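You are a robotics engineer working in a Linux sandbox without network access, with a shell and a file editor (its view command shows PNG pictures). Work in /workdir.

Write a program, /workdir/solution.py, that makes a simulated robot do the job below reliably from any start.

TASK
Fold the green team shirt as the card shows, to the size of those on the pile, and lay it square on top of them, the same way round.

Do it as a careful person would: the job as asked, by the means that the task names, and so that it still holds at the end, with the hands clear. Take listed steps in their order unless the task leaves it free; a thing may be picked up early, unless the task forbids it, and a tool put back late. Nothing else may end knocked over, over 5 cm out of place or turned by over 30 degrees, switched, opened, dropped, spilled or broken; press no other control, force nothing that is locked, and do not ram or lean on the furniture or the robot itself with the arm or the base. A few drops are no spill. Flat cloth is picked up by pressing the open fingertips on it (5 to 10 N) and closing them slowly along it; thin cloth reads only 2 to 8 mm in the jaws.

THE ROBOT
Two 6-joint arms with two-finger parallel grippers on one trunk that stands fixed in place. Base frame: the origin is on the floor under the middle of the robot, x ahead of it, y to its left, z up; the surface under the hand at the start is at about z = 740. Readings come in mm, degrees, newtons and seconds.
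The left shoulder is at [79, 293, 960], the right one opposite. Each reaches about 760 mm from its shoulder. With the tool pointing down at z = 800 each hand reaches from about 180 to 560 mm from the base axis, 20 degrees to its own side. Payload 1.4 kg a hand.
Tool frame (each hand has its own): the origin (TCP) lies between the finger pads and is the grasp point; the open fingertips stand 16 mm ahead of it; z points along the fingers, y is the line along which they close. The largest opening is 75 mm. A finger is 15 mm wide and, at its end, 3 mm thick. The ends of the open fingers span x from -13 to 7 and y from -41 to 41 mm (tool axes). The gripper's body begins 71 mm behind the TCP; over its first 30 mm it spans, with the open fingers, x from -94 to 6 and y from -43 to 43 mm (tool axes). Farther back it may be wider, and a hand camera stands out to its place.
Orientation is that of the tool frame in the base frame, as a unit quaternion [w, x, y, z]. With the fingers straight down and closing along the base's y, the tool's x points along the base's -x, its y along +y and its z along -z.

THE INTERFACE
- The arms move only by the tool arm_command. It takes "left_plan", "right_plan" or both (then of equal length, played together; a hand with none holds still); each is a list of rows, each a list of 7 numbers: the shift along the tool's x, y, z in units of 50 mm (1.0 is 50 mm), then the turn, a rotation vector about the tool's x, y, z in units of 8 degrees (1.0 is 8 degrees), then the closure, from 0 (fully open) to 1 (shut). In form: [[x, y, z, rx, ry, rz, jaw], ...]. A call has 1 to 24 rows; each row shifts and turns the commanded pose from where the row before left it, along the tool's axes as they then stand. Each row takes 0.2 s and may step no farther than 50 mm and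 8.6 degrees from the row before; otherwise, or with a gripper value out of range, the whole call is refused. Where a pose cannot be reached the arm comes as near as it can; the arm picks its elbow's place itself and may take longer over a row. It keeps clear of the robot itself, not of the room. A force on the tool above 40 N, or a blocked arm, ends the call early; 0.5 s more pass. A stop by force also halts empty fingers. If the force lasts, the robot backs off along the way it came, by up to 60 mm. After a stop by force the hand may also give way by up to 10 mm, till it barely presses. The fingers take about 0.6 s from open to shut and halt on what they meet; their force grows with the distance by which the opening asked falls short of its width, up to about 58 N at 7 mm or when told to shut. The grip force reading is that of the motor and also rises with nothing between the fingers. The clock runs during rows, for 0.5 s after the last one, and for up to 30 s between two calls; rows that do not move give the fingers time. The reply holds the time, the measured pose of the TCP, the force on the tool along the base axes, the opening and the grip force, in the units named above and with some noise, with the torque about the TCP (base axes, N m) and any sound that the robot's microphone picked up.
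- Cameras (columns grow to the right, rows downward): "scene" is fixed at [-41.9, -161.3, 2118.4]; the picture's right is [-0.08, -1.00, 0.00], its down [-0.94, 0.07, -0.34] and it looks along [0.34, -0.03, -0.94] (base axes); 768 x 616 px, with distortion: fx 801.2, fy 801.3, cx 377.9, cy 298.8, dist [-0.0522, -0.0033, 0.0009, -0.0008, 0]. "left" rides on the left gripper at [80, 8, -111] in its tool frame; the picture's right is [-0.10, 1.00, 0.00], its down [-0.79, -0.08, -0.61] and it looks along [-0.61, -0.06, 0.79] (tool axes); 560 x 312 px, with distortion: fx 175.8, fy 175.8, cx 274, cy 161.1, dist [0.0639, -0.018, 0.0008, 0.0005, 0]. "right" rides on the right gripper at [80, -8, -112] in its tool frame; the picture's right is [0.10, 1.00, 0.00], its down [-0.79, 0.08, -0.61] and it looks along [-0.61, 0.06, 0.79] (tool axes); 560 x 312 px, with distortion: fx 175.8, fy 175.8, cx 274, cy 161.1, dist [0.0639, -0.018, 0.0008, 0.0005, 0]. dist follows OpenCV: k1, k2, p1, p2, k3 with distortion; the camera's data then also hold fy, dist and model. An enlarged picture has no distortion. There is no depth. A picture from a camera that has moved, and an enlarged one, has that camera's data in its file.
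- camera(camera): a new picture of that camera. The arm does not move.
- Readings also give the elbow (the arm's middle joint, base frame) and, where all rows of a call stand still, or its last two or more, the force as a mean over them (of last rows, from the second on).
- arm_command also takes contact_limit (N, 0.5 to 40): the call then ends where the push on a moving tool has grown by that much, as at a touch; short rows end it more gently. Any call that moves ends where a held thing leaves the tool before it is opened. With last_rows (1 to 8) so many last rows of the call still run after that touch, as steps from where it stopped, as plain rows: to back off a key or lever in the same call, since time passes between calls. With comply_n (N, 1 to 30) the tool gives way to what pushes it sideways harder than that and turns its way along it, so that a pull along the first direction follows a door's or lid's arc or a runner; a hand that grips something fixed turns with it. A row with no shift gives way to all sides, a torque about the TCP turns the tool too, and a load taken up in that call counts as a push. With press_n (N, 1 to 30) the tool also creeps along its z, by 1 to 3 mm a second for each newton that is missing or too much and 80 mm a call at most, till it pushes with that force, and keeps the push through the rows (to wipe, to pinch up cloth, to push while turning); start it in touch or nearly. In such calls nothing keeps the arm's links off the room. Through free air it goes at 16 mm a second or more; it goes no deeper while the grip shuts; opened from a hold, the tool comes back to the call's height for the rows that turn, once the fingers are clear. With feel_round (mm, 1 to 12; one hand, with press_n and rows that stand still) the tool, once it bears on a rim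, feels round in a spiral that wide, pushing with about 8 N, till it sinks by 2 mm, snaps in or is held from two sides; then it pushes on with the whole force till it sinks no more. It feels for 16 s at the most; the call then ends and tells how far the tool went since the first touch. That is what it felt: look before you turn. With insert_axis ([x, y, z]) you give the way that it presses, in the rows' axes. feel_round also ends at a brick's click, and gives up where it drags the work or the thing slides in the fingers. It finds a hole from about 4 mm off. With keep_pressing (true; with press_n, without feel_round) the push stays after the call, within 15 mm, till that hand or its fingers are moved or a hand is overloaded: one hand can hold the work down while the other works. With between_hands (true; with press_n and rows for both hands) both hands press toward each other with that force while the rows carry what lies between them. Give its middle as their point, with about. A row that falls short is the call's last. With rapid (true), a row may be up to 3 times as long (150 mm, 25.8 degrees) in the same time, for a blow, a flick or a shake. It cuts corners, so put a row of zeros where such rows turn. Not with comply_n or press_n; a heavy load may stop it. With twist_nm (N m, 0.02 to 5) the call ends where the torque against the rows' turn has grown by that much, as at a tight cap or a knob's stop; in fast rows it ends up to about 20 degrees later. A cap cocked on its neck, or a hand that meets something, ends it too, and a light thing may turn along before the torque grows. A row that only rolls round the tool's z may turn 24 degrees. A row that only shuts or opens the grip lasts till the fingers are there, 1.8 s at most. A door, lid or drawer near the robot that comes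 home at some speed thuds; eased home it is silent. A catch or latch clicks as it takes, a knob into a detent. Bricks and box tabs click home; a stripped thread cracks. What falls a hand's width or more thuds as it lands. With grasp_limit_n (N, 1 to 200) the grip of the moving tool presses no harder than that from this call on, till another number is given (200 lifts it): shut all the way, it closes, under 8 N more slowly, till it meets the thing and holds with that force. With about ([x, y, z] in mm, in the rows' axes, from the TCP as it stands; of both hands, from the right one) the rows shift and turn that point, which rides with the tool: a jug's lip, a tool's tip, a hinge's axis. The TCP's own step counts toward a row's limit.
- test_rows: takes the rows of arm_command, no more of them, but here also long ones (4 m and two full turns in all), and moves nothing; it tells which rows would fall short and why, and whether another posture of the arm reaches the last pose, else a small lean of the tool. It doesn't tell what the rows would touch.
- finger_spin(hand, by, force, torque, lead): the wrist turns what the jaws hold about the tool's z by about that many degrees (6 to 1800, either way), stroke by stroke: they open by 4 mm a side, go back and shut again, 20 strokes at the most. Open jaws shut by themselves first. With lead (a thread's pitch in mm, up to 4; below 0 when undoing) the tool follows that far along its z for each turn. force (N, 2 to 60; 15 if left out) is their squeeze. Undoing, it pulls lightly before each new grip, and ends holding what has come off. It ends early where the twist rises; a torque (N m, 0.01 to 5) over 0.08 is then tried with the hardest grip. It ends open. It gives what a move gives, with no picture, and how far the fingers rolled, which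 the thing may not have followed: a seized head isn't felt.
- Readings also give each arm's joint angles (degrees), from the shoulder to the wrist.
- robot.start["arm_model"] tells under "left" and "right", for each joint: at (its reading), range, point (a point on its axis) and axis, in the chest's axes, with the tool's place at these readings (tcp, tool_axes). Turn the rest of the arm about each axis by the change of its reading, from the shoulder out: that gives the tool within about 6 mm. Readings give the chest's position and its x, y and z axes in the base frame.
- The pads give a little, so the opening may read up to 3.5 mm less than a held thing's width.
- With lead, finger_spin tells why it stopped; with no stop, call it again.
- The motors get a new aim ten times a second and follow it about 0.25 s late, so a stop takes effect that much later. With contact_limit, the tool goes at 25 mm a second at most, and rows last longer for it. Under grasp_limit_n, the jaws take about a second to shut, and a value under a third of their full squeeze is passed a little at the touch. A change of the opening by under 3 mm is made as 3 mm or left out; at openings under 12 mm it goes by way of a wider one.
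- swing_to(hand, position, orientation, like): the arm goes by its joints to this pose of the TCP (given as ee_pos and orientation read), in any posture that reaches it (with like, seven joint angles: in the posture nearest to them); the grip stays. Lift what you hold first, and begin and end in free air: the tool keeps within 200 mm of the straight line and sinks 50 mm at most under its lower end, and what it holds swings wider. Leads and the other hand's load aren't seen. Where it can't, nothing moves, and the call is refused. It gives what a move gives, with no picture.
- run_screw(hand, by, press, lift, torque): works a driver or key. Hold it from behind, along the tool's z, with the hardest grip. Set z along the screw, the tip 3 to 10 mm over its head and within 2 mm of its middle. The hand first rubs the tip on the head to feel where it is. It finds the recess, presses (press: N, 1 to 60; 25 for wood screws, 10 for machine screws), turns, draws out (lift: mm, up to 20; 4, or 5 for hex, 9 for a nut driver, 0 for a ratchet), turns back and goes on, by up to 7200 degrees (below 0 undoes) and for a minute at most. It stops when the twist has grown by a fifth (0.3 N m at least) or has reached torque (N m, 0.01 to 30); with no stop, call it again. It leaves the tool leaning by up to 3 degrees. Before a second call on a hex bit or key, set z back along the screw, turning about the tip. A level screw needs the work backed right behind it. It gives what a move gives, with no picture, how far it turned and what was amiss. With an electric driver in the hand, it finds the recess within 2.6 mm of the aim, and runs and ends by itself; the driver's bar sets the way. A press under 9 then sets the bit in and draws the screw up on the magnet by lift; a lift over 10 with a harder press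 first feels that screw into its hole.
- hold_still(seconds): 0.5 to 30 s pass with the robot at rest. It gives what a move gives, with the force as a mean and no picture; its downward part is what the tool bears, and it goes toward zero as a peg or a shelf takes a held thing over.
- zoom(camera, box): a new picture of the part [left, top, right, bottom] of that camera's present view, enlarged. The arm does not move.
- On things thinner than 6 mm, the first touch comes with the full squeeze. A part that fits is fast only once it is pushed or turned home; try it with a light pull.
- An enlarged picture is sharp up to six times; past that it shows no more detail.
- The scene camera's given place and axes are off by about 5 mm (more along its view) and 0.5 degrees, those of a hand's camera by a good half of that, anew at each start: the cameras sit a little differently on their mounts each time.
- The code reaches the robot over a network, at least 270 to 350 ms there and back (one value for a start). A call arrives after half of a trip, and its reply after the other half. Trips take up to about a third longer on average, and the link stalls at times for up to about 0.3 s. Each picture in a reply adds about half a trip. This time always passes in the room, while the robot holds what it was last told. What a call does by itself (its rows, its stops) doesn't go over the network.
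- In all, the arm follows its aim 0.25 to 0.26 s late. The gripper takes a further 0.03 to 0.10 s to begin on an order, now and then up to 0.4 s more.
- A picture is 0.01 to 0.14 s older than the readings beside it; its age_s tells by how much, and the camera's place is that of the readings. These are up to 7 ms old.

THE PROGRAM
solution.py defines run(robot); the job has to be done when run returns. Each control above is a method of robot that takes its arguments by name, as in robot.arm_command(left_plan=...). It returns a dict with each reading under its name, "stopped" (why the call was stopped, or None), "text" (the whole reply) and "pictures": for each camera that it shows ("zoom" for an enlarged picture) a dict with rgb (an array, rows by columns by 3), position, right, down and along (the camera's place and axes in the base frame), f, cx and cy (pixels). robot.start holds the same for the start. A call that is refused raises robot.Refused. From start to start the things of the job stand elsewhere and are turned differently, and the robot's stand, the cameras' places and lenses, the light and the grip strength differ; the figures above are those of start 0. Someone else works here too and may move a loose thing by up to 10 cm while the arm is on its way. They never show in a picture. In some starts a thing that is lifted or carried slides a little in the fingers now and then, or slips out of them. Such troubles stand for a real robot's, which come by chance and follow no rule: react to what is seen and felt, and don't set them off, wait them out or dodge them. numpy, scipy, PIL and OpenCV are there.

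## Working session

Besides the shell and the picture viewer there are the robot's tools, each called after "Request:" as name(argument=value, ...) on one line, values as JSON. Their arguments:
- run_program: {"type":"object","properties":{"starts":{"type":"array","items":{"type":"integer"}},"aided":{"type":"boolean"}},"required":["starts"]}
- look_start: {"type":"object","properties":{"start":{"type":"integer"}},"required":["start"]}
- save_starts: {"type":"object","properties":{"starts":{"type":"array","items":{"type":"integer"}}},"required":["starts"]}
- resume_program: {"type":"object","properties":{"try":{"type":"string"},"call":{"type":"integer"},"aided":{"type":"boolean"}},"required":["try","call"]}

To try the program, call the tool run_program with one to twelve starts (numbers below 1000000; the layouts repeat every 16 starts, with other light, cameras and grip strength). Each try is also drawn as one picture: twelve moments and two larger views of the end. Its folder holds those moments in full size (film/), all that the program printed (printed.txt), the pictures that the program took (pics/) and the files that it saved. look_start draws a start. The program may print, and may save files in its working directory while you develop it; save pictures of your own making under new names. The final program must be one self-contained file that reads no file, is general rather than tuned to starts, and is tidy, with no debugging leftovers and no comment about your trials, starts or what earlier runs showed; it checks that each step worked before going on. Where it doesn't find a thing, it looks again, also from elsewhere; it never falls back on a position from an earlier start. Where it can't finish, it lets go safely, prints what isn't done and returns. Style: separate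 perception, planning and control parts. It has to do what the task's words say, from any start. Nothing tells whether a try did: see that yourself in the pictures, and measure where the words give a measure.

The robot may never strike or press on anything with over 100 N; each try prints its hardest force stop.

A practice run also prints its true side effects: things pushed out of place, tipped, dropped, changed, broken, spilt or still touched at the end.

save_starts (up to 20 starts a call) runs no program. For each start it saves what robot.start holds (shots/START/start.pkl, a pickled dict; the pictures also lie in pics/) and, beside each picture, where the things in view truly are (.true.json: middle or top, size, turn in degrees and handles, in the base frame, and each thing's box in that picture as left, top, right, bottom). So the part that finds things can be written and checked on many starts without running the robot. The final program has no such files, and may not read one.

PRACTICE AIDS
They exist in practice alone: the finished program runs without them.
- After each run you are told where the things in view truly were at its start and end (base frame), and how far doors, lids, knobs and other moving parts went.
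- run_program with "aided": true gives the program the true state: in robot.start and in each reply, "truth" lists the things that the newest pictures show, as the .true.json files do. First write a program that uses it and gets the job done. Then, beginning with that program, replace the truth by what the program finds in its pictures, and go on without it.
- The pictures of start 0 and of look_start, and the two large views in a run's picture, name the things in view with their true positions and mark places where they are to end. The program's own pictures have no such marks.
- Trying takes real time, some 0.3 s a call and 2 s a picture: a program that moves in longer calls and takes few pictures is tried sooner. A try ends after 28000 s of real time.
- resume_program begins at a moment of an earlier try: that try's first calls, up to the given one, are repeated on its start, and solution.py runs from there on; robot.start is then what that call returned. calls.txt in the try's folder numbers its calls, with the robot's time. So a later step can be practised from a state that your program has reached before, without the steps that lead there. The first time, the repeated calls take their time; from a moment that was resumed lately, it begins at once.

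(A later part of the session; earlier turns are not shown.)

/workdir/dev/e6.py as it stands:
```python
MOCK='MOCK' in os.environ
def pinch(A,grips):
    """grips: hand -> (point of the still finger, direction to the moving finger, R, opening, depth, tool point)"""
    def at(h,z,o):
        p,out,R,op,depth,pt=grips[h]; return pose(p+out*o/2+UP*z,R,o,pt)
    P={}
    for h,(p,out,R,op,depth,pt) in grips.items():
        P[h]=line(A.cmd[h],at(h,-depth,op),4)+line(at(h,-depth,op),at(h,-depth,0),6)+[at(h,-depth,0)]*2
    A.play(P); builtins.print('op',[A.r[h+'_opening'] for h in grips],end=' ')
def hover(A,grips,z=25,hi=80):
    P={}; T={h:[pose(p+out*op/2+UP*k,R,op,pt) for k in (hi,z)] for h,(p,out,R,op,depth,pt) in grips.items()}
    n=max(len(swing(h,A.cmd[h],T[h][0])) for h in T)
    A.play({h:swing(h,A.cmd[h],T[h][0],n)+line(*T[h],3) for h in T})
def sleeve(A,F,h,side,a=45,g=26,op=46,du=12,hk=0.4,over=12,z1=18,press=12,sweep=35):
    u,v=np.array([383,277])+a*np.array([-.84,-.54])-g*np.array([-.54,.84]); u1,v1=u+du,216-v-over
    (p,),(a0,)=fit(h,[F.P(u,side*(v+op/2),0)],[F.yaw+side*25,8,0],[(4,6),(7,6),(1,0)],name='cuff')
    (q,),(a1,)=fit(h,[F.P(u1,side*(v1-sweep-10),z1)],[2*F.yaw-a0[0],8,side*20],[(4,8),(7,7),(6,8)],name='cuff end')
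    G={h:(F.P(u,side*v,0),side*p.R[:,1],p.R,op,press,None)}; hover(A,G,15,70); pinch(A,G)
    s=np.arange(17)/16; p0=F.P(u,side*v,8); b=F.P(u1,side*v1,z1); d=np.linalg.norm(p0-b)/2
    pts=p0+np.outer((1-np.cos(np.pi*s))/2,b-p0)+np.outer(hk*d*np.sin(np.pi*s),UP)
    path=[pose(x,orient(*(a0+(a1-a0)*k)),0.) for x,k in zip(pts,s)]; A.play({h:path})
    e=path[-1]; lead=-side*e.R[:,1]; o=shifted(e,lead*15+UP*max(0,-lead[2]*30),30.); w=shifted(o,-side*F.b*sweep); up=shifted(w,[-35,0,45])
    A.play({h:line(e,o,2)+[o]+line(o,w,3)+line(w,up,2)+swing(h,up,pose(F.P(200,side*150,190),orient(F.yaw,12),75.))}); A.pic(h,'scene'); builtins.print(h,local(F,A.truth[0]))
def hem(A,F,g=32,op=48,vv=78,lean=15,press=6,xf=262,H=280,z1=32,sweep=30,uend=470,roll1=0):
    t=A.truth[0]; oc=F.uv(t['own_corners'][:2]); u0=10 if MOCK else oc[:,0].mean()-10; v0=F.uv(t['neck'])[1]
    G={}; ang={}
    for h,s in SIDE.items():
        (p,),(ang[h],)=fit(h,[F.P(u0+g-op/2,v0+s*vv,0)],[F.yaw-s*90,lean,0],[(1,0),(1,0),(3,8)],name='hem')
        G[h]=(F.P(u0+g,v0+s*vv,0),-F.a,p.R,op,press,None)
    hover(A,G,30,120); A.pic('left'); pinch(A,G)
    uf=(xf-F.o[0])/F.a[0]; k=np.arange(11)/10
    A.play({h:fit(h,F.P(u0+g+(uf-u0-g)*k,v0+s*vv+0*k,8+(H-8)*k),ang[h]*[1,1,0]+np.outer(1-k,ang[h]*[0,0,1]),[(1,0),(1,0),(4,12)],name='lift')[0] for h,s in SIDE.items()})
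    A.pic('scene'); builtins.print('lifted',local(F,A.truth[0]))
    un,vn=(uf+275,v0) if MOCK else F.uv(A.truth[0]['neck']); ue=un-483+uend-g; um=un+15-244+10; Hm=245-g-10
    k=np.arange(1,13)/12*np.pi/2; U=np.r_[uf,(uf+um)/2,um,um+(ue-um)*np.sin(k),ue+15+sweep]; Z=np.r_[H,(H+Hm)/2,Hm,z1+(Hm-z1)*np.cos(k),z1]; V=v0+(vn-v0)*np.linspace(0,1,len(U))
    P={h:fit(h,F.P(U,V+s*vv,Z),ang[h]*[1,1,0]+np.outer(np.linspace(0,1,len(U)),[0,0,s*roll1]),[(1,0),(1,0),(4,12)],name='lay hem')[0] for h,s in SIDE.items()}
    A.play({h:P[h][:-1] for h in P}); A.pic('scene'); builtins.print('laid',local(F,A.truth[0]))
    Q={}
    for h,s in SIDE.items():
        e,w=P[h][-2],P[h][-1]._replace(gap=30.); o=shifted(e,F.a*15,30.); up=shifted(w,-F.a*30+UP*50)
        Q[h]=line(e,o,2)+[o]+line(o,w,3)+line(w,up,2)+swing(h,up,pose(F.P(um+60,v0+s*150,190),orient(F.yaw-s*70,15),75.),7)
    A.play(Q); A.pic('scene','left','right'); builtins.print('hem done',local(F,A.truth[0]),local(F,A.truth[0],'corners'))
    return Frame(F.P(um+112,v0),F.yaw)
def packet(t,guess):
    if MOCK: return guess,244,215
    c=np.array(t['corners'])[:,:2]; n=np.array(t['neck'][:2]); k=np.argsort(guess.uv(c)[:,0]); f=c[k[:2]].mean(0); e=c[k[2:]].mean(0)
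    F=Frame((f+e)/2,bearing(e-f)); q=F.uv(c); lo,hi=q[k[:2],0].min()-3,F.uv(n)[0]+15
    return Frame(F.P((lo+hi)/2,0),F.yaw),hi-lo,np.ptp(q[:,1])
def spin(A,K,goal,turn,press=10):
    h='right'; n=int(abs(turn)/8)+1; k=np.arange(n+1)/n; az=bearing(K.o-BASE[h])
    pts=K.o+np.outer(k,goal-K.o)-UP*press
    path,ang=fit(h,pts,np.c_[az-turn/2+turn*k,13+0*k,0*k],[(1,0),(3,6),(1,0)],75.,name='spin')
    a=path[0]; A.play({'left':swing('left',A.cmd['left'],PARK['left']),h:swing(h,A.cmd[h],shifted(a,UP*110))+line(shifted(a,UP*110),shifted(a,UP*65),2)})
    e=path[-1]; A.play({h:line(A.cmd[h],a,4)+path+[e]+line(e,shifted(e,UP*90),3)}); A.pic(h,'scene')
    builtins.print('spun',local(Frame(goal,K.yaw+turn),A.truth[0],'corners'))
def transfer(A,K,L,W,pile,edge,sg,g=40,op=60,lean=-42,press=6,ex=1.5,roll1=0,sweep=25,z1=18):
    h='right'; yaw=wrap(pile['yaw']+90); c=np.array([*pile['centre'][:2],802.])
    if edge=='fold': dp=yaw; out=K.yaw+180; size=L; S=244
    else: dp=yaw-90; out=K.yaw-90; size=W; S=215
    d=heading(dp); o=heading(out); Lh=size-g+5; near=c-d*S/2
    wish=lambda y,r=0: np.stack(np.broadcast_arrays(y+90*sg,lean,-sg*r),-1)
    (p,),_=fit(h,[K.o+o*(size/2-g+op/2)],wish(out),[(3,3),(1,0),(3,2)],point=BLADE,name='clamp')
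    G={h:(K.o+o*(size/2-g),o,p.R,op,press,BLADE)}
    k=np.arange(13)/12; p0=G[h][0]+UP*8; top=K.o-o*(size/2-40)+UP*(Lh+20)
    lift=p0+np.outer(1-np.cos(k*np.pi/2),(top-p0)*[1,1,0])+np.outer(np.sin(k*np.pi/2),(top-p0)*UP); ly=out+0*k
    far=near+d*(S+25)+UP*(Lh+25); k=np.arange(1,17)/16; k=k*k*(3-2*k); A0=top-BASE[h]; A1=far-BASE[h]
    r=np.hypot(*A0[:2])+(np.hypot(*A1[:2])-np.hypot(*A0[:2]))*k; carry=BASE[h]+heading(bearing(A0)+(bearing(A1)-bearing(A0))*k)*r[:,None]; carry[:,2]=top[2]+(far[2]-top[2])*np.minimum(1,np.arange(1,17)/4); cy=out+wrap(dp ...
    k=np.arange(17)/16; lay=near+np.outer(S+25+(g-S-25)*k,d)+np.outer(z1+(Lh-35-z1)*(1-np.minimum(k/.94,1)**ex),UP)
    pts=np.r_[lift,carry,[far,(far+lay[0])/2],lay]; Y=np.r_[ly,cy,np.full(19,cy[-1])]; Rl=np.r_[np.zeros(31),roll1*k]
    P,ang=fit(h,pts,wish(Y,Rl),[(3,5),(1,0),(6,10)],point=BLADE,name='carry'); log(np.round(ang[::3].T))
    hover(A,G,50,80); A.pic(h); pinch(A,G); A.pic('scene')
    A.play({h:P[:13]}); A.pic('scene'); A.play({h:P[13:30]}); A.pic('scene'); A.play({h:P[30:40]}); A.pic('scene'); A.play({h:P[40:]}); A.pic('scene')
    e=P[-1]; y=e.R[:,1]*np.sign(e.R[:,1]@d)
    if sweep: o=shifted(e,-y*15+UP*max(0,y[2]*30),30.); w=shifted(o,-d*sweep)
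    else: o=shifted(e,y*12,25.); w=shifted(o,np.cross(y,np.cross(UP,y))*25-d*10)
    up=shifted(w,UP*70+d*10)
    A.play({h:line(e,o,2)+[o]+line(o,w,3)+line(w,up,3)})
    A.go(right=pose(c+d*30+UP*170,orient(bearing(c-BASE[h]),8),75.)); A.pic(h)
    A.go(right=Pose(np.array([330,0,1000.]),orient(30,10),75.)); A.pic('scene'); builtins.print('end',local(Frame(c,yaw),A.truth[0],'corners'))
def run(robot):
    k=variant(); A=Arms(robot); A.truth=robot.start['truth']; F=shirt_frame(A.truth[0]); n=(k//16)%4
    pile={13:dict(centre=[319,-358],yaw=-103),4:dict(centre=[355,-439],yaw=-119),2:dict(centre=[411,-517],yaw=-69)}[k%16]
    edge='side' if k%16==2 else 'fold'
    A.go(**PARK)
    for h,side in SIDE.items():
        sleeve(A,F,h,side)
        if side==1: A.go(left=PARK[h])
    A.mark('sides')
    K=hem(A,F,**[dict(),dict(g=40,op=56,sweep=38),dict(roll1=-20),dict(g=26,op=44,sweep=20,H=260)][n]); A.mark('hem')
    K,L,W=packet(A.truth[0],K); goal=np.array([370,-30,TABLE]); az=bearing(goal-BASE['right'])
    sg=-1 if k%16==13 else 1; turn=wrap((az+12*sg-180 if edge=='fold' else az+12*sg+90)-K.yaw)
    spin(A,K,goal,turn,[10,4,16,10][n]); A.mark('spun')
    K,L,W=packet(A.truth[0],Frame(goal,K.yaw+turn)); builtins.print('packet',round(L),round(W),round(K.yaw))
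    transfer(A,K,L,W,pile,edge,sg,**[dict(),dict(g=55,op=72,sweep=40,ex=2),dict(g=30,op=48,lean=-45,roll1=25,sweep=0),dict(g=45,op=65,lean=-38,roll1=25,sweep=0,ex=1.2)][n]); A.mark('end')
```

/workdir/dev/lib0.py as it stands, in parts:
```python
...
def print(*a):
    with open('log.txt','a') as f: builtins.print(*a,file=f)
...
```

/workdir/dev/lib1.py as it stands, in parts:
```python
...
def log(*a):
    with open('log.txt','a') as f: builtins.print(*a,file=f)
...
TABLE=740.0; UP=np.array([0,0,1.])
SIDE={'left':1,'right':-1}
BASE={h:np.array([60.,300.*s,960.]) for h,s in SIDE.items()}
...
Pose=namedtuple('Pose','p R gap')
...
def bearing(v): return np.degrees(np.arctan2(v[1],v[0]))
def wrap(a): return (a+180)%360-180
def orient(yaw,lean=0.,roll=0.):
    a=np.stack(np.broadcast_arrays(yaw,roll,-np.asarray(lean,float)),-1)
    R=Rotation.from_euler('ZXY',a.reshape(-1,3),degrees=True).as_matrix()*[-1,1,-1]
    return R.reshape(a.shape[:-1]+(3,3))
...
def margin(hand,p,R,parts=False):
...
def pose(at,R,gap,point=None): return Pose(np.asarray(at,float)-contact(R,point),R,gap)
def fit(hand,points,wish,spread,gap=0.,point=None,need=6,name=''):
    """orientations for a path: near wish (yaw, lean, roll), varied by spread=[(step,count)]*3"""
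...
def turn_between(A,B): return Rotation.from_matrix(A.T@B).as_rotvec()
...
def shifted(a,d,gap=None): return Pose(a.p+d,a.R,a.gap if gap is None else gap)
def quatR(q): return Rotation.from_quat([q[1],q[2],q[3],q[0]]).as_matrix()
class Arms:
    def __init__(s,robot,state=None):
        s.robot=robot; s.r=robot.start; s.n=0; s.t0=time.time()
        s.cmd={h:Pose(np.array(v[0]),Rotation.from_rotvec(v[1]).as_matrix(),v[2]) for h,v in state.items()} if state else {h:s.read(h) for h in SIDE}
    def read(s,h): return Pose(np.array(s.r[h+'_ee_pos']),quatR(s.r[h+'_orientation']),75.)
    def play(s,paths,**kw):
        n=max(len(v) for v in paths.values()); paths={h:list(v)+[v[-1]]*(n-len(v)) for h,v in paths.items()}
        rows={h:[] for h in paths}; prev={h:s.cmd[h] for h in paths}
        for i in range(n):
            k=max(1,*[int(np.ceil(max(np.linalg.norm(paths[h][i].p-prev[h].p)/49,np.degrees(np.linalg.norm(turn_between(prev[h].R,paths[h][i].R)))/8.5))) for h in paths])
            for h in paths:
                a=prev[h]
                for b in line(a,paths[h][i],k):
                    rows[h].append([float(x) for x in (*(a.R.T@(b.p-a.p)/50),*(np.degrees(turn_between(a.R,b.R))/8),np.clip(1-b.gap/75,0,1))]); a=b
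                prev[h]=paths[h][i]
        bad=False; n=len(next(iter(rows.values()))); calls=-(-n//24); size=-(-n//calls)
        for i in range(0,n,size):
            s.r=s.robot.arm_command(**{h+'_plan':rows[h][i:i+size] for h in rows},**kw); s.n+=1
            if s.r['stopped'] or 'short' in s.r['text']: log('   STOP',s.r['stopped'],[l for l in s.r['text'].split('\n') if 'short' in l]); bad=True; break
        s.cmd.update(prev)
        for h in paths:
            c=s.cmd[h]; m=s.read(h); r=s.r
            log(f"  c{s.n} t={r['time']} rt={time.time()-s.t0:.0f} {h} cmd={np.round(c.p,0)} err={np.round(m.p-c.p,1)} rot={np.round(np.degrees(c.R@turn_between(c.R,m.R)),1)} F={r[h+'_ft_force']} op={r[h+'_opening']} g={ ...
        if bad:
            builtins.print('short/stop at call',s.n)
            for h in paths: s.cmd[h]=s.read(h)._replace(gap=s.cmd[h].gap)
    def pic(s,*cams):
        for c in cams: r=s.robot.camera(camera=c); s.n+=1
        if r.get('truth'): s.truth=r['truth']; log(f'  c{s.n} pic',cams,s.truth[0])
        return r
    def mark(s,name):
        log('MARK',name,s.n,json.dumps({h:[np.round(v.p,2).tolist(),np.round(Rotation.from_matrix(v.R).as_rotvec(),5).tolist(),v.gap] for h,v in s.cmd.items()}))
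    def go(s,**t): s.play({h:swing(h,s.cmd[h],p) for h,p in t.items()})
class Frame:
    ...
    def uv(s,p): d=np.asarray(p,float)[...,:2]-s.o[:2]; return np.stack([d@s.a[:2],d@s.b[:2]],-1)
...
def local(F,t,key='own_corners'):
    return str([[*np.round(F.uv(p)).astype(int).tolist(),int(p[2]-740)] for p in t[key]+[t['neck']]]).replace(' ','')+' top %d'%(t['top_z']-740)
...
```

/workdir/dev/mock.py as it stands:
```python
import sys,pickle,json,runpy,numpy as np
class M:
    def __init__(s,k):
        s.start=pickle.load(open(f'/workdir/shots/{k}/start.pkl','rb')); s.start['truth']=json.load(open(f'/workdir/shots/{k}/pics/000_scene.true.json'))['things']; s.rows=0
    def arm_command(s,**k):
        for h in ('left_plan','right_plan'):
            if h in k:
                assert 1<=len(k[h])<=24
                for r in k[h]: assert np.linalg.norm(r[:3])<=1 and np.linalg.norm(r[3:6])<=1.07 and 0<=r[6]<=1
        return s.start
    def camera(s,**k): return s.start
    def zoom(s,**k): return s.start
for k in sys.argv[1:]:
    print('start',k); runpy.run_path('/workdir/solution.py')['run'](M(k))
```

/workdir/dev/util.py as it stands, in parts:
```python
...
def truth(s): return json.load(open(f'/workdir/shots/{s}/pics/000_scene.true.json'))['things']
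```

```bash
cd /workdir/dev; python3 - <<'E'
s=open('lib1.py').read()
s=s.replace("""            for h in paths: s.cmd[h]=s.read(h)._replace(gap=s.cmd[h].gap)
""","""            s.pic('scene'); raise Abort()
    def reachable(s,paths):
        rows={}
        for h,P in paths.items():
            rows[h+'_plan']=[[float(x) for x in (*(a.R.T@(b.p-a.p)/50),*(np.degrees(turn_between(a.R,b.R))/8),np.clip(1-b.gap/75,0,1))] for a,b in zip([s.cmd[h]]+P,P)]
        t=s.robot.test_rows(**rows)['text']; s.n+=1; log('  test',t[:200].replace('\\n',' '))
        return 'every row is in reach' in t
""")
s=s.replace("class Arms:","class Abort(Exception): pass\nclass Arms:")
open('lib1.py','w').write(s)
s=open('mock.py').read()
s=s.replace("    def zoom","    def test_rows(s,**k): return {'text':'every row is in reach'}\n    def zoom")
open('mock.py','w').write(s)
s=open('e6.py').read()
s=s.replace("over=12,z1","over=7,z1")
a=s.index("def hem("); b=s.index("    uf=(xf-F.o[0])")
s=s[:a]+'''def hem(A,F,g=32,op=48,inset=24,press=4,xf=262,H=280,z1=32,sweep=30,uend=470,roll1=0):
    t=A.truth[0]; vv=76
    if not MOCK:
        c=np.array(t['corners'])[:,:2]; k=np.argsort(F.uv(c)[:,0]); o=c[k[:2]].mean(0); F=Frame(o,bearing(c[k[2:]].mean(0)-o)); vv=np.clip(np.linalg.norm(c[k[0]]-c[k[1]])/2-inset,68,85)
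    u0=-2; v0=0
    A.go(**{h:pose(F.P(70,s*125,130),orient(F.yaw-s*90,22),75.) for h,s in SIDE.items()})
    for lean in (19,22,25,28,32):
        G={}; ang={}; T={}
        for h,s in SIDE.items():
            (p,),(ang[h],)=fit(h,[F.P(u0+g-op/2,v0+s*vv,0)],[F.yaw-s*90,lean,0],[(1,0),(1,0),(3,8)],name='hem')
            G[h]=(F.P(u0+g,v0+s*vv,0),-F.a,p.R,op,press,None); w=F.b*s*-3
            T[h]=[shifted(p,w+UP*80),shifted(p,w-UP*press),shifted(p,w+F.a*op/2+UP*8)]+fit(h,F.P(np.array([(xf-F.o[0])/F.a[0],130,230]),s*(vv-3),np.array([H,190,40])),ang[h]*[1,1,0],[(1,0),(1,0),(4,12)])[0]
        if A.reachable(T): break
    builtins.print('lean',lean,'vv',round(vv),end=' ')
    hover(A,G,30,80); A.pic('left'); pinch(A,G)
    if min(A.r['left_opening'],A.r['right_opening'])<.3: raise Abort()
'''+s[b:]
s=s.replace("ue=un-483+uend-g","ue=un-483+uend-g")
s=s.replace("""    (p,),_=fit(h,[K.o+o*(size/2-g+op/2)],wish(out),[(3,3),(1,0),(3,2)],point=BLADE,name='clamp')
""","""    (_,p),_=fit(h,K.o+o*(size/2-g+op/2)+np.outer([75,0],UP),wish(out),[(3,3),(1,0),(3,2)],point=BLADE,name='clamp')
""")
s=s.replace("hover(A,G,50,80); A.pic(h)","hover(A,G,55,75); A.pic(h)")
s=s.replace("""    up=shifted(w,UP*70+d*10)
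""","""    up=shifted(w,UP*60+d*15); log('release margin',[round(margin(h,x.p,x.R)) for x in (o,w,up)])
""")
s=s.replace("""    A.go(right=pose(c+d*30+UP*170,orient(bearing(c-BASE[h]),8),75.)); A.pic(h)
    A.go(right=Pose(np.array([330,0,1000.]),orient(30,10),75.)); A.pic('scene'); builtins.print('end',local(Frame(c,yaw),A.truth[0],'corners'))""","""    A.pic('scene'); builtins.print('end',local(Frame(c,yaw),A.truth[0],'corners'))
    A.go(right=pose(c+d*30+UP*150,orient(bearing(c-BASE[h]),14),75.)); A.pic(h)
    A.go(right=Pose(np.array([330,0,1000.]),orient(30,10),75.)); A.pic('scene')""")
s=s.replace("def run(robot):","def run(robot):\n    try: job(robot)\n    except Abort: builtins.print('aborted')\ndef job(robot):")
s=s.replace("""    spin(A,K,goal,turn,[10,4,16,10][n]); A.mark('spun')
    K,L,W=packet(A.truth[0],Frame(goal,K.yaw+turn)); builtins.print('packet',round(L),round(W),round(K.yaw))
""","""    builtins.print('packet',round(L),round(W),round(K.yaw)); want=K.yaw+turn
    if L>300: raise Abort()
    for i in range(2):
        spin(A,K,goal,wrap(want-K.yaw),[10,4,16,10][n]); A.mark('spun')
        K,L,W=packet(A.truth[0],Frame(goal,want) if MOCK else Frame(goal,bearing(np.array(A.truth[0]['neck'])-A.truth[0]['centre']))); builtins.print('packet',round(L),round(W),round(wrap(K.yaw-want)))
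        if abs(wrap(K.yaw-want))<14: break
""")
s=s.replace("goal=np.array([370,-30,TABLE])","goal=np.array([360,-40,TABLE])")
s=s.replace("""builtins.print('hem done',local(F,A.truth[0]),local(F,A.truth[0],'corners'))""","""builtins.print('hem done',local(F,A.truth[0]))""")
s=s.replace("""    builtins.print('spun',local(Frame(goal,K.yaw+turn),A.truth[0],'corners'))\n""","")
s=s.replace("""A.pic(h,'scene'); builtins.print(h,local(F,A.truth[0]))""","""A.pic(h,'scene')""")
open('e6.py','w').write(s)
E
cat lib1.py e6.py > ../solution.py; rm -f log.txt; for k in 13 45 4 36 2 34; do MOCK=1 START=$k python3 mock.py $((k%16)) >/dev/null; done; grep -v '^  c\|MARK' log.txt | grep 'spin\|clamp\|carry\|swing\|release\|lay\|lift' | cut -c1-150 | awk '{k=0; for(i=1;i<=NF;i++) if($i=="margin" && $(i+1)+0<6) k=1; if(k||/release/) print}'
```

```text
release margin [-7, -31, 25]
release margin [19, 9, 19]
release margin [43, 26, 28]
release margin [33, 31, 38]
  swing margin right 2
  swing margin right 2
release margin [8, 9, -1]
  swing margin right 1
  swing margin right 2
  swing margin right 2
release margin [13, 10, 0]
```

```bash
cd /workdir; ls; ls dev; ls runs | tail -20; cat dev/lib1.py
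```

```text
dev
pics
runs
shots
solution.py
start0
e1.py
e2.py
e3.py
e4.py
e5.py
e6.py
fitcol.py
fitcol2.py
lib0.py
lib1.py
log.txt
mock.py
mont.py
probe_parse.py
tv.py
util.py
007_start27
007_start3
007_start30
007_start35
007_start43
007_start51
007_start59
007_start9
008_start13
008_start18
008_start2
008_start20
008_start29
008_start34
008_start36
008_start4
008_start45
008_start50
008_start52
008_start61
import numpy as np, time, json, pickle, builtins, os, re
from collections import namedtuple
from scipy.spatial.transform import Rotation
def log(*a):
    with open('log.txt','a') as f: builtins.print(*a,file=f)
def variant():
    m=re.search(r'start(\d+)',os.getcwd()); return int(m.group(1)) if m else int(os.environ.get('START',0))
TABLE=740.0; UP=np.array([0,0,1.])
SIDE={'left':1,'right':-1}
BASE={h:np.array([60.,300.*s,960.]) for h,s in SIDE.items()}
TIP=np.array([-3.,0,16]); BLADE=np.array([-50.,0,-24])
Pose=namedtuple('Pose','p R gap')
def heading(yaw):
    y=np.radians(yaw); return np.stack([np.cos(y),np.sin(y),0*y],-1)
def bearing(v): return np.degrees(np.arctan2(v[1],v[0]))
def wrap(a): return (a+180)%360-180
def orient(yaw,lean=0.,roll=0.):
    a=np.stack(np.broadcast_arrays(yaw,roll,-np.asarray(lean,float)),-1)
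    R=Rotation.from_euler('ZXY',a.reshape(-1,3),degrees=True).as_matrix()*[-1,1,-1]
    return R.reshape(a.shape[:-1]+(3,3))
def dot(a,b): return (a*b).sum(-1)
def joints(hand,p,R):
    x,z=R[...,0],R[...,2]; w5=p-44*x-166.6*z-BASE[hand]
    a=np.degrees(np.arctan2(w5[...,1],w5[...,0])); r,t=heading(a),heading(a+90)
    pitch=np.arctan2(dot(z,r),z[...,2])%(2*np.pi)
    link=np.sin(pitch)[...,None]*r+np.cos(pitch)[...,None]*UP
    x0=np.cross(t,link); w4=w5-74*link-20*r; D=np.linalg.norm(w4,axis=-1); d=np.clip(D,30,516.1)
    q2=np.arctan2(dot(w4,r),w4[...,2])-np.arccos((264**2+d**2-252.2**2)/(528*d))
    q3=np.pi+.2402-np.arccos((264**2+252.2**2-d**2)/(528*252.2))
    q=np.degrees([q2,q3,pitch-q2-q3,np.arcsin(np.clip(dot(z,t),-1,1)),np.arctan2(dot(x,np.cross(z,x0)),dot(x,x0))])
    return np.stack([a,*q],-1),D
def forward(hand,q):
    r,t=heading(q[0]),heading(q[0]+90); q=np.radians(q)
    along=lambda a: np.sin(a)*r+np.cos(a)*UP
    link=along(q[1:4].sum()); w5=BASE[hand]+20*r+264*along(q[1])+252.2*along(q[1]+q[2]-.2402)+74*link
    z=np.cos(q[4])*link+np.sin(q[4])*t; x0=np.cross(t,link); x=np.cos(q[5])*x0+np.sin(q[5])*np.cross(z,x0)
    return w5+44*x+166.6*z,np.stack([x,np.cross(z,x),z],1)
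HULL=np.array([[82,0,-113,22],[-85,35,-85,15],[-85,-35,-85,15],[0,35,-80,15],[0,-35,-80,15],[-44,35,-85,15],[-44,-35,-85,15],[0,25,5,6],[0,-25,5,6],[-44,0,-150,36]],float)
def margin(hand,p,R,parts=False):
    q,D=joints(hand,p,R)
    c=p[...,None,:]+np.einsum('...ij,kj->...ki',R,HULL[:,:3])
    d=np.stack([c[...,0]-167,np.maximum(788-c[...,2],c[...,2]-862)],-1)
    stand=(np.linalg.norm(np.maximum(d,0),axis=-1)+np.minimum(d.max(-1),0)-HULL[:,3]).min(-1)
    r=heading(q[...,0]); q2=np.radians(q[...,1])[...,None]; upper=np.sin(q2)*r+np.cos(q2)*UP
    v=c-(BASE[hand]+20*r)[...,None,:]; s=np.clip(dot(v,upper[...,None,:]),0,264)
    arm=(np.linalg.norm(v-s[...,None]*upper[...,None,:],axis=-1)-48-HULL[:,3]).min(-1)
    v=c-BASE[hand]; foot=(np.hypot(np.hypot(v[...,0],v[...,1]),np.maximum(v[...,2],0))-50-HULL[:,3]).min(-1)
    m=np.array([(516-D)/1.5,88-abs(q[...,3]),88-abs(q[...,4]),118-abs(q[...,5]),175-q[...,2],stand,arm,foot])
    return m if parts else m.min(0)
def contact(R,point):
    if point is None: return 16*R[...,2]+(-3+10*np.clip(-R[...,2,0]*6,-1,1))[...,None]*R[...,0]
    return R@point
def pose(at,R,gap,point=None): return Pose(np.asarray(at,float)-contact(R,point),R,gap)
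def fit(hand,points,wish,spread,gap=0.,point=None,need=6,name=''):
    """orientations for a path: near wish (yaw, lean, roll), varied by spread=[(step,count)]*3"""
    points=np.asarray(points,float); wish=np.broadcast_to(np.asarray(wish,float),points.shape)
    g=np.stack(np.meshgrid(*[np.arange(-n,n+1) for _,n in spread],indexing='ij'),-1).reshape(-1,3); off=g*[s for s,_ in spread]
    A=wish[:,None]+off; R=orient(A[...,0],A[...,1],A[...,2]); P=points[:,None]-contact(R,point); M=margin(hand,P,R)
    cost=(g**2).sum(1)*1.+np.maximum(need-M,0)*30; jump=4.*((g[:,None]-g)**2).sum(-1)
    total=cost[0]; back=[]
    for c in cost[1:]:
        T=total[:,None]+jump; back.append(T.argmin(0)); total=T.min(0)+c
    k=[int(total.argmin())]
    for b in back[::-1]: k.append(int(b[k[-1]]))
    k=k[::-1]; i=np.arange(len(k)); gap=np.broadcast_to(gap,len(k)); w=M[i,k].argmin()
    log('  fit',name,hand,'margin %.0f'%M[i,k].min(),'at',w,'of',len(k),'why',margin(hand,P[w,k[w]],R[w,k[w]],True).argmin(),np.round(A[0,k[0]]),np.round(A[len(k)//2,k[len(k)//2]]),np.round(A[-1,k[-1]]))
    return [Pose(P[j,k[j]],R[j,k[j]],float(gap[j])) for j in i],A[i,k]
def turn_between(A,B): return Rotation.from_matrix(A.T@B).as_rotvec()
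def line(a,b,n):
    w=turn_between(a.R,b.R)
    return [Pose(a.p+(b.p-a.p)*s,a.R@Rotation.from_rotvec(s*w).as_matrix(),a.gap+(b.gap-a.gap)*s) for s in np.arange(1,n+1)/n]
def swing(hand,a,b,n=None):
    qa,qb=joints(hand,a.p,a.R)[0],joints(hand,b.p,b.R)[0]
    n=n or int(max(np.linalg.norm(a.p-b.p)/42,np.degrees(np.linalg.norm(turn_between(a.R,b.R)))/7.5,1))+1
    out=[]
    for s in np.arange(1,n+1)/n:
        p,R=forward(hand,qa+(qb-qa)*s); out.append(Pose(p,R,a.gap+(b.gap-a.gap)*s))
    m=min(margin(hand,x.p,x.R) for x in out)
    if m<2: log('  swing margin',hand,round(m))
    return out
def shifted(a,d,gap=None): return Pose(a.p+d,a.R,a.gap if gap is None else gap)
def quatR(q): return Rotation.from_quat([q[1],q[2],q[3],q[0]]).as_matrix()
class Abort(Exception): pass
class Arms:
    def __init__(s,robot,state=None):
        s.robot=robot; s.r=robot.start; s.n=0; s.t0=time.time()
        s.cmd={h:Pose(np.array(v[0]),Rotation.from_rotvec(v[1]).as_matrix(),v[2]) for h,v in state.items()} if state else {h:s.read(h) for h in SIDE}
    def read(s,h): return Pose(np.array(s.r[h+'_ee_pos']),quatR(s.r[h+'_orientation']),75.)
    def play(s,paths,**kw):
        n=max(len(v) for v in paths.values()); paths={h:list(v)+[v[-1]]*(n-len(v)) for h,v in paths.items()}
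        rows={h:[] for h in paths}; prev={h:s.cmd[h] for h in paths}
        for i in range(n):
            k=max(1,*[int(np.ceil(max(np.linalg.norm(paths[h][i].p-prev[h].p)/49,np.degrees(np.linalg.norm(turn_between(prev[h].R,paths[h][i].R)))/8.5))) for h in paths])
            for h in paths:
                a=prev[h]
                for b in line(a,paths[h][i],k):
                    rows[h].append([float(x) for x in (*(a.R.T@(b.p-a.p)/50),*(np.degrees(turn_between(a.R,b.R))/8),np.clip(1-b.gap/75,0,1))]); a=b
                prev[h]=paths[h][i]
        bad=False; n=len(next(iter(rows.values()))); calls=-(-n//24); size=-(-n//calls)
        for i in range(0,n,size):
            s.r=s.robot.arm_command(**{h+'_plan':rows[h][i:i+size] for h in rows},**kw); s.n+=1
            if s.r['stopped'] or 'short' in s.r['text']: log('   STOP',s.r['stopped'],[l for l in s.r['text'].split('\n') if 'short' in l]); bad=True; break
        s.cmd.update(prev)
        for h in paths:
            c=s.cmd[h]; m=s.read(h); r=s.r
            log(f"  c{s.n} t={r['time']} rt={time.time()-s.t0:.0f} {h} cmd={np.round(c.p,0)} err={np.round(m.p-c.p,1)} rot={np.round(np.degrees(c.R@turn_between(c.R,m.R)),1)} F={r[h+'_ft_force']} op={r[h+'_opening']} g={r[h+'_finger_force']}")
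        if bad:
            builtins.print('short/stop at call',s.n)
            s.pic('scene'); raise Abort()
    def reachable(s,paths):
        rows={}
        for h,P in paths.items():
            rows[h+'_plan']=[[float(x) for x in (*(a.R.T@(b.p-a.p)/50),*(np.degrees(turn_between(a.R,b.R))/8),np.clip(1-b.gap/75,0,1))] for a,b in zip([s.cmd[h]]+P,P)]
        t=s.robot.test_rows(**rows)['text']; s.n+=1; log('  test',t[:200].replace('\n',' '))
        return 'every row is in reach' in t
    def pic(s,*cams):
        for c in cams: r=s.robot.camera(camera=c); s.n+=1
        if r.get('truth'): s.truth=r['truth']; log(f'  c{s.n} pic',cams,s.truth[0])
        return r
    def mark(s,name):
        log('MARK',name,s.n,json.dumps({h:[np.round(v.p,2).tolist(),np.round(Rotation.from_matrix(v.R).as_rotvec(),5).tolist(),v.gap] for h,v in s.cmd.items()}))
    def go(s,**t): s.play({h:swing(h,s.cmd[h],p) for h,p in t.items()})
class Frame:
    def __init__(s,o,yaw): s.o=np.array([o[0],o[1],TABLE]); s.yaw=float(yaw); s.a=heading(s.yaw); s.b=heading(s.yaw+90)
    def P(s,u,v,z=0.): return s.o+np.multiply.outer(u,s.a)+np.multiply.outer(v,s.b)+np.multiply.outer(z,UP)
    def uv(s,p): d=np.asarray(p,float)[...,:2]-s.o[:2]; return np.stack([d@s.a[:2],d@s.b[:2]],-1)
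def shirt_frame(t):
    o=np.array(t['own_corners'])[:,:2]; o=(o[0]+o[1])/2; return Frame(o,bearing(np.array(t['neck'][:2])-o))
def local(F,t,key='own_corners'):
    return str([[*np.round(F.uv(p)).astype(int).tolist(),int(p[2]-740)] for p in t[key]+[t['neck']]]).replace(' ','')+' top %d'%(t['top_z']-740)
PARK={h:Pose(np.array([300,480.*s,980.]),orient(20*s,10),75.) for h,s in SIDE.items()}
```

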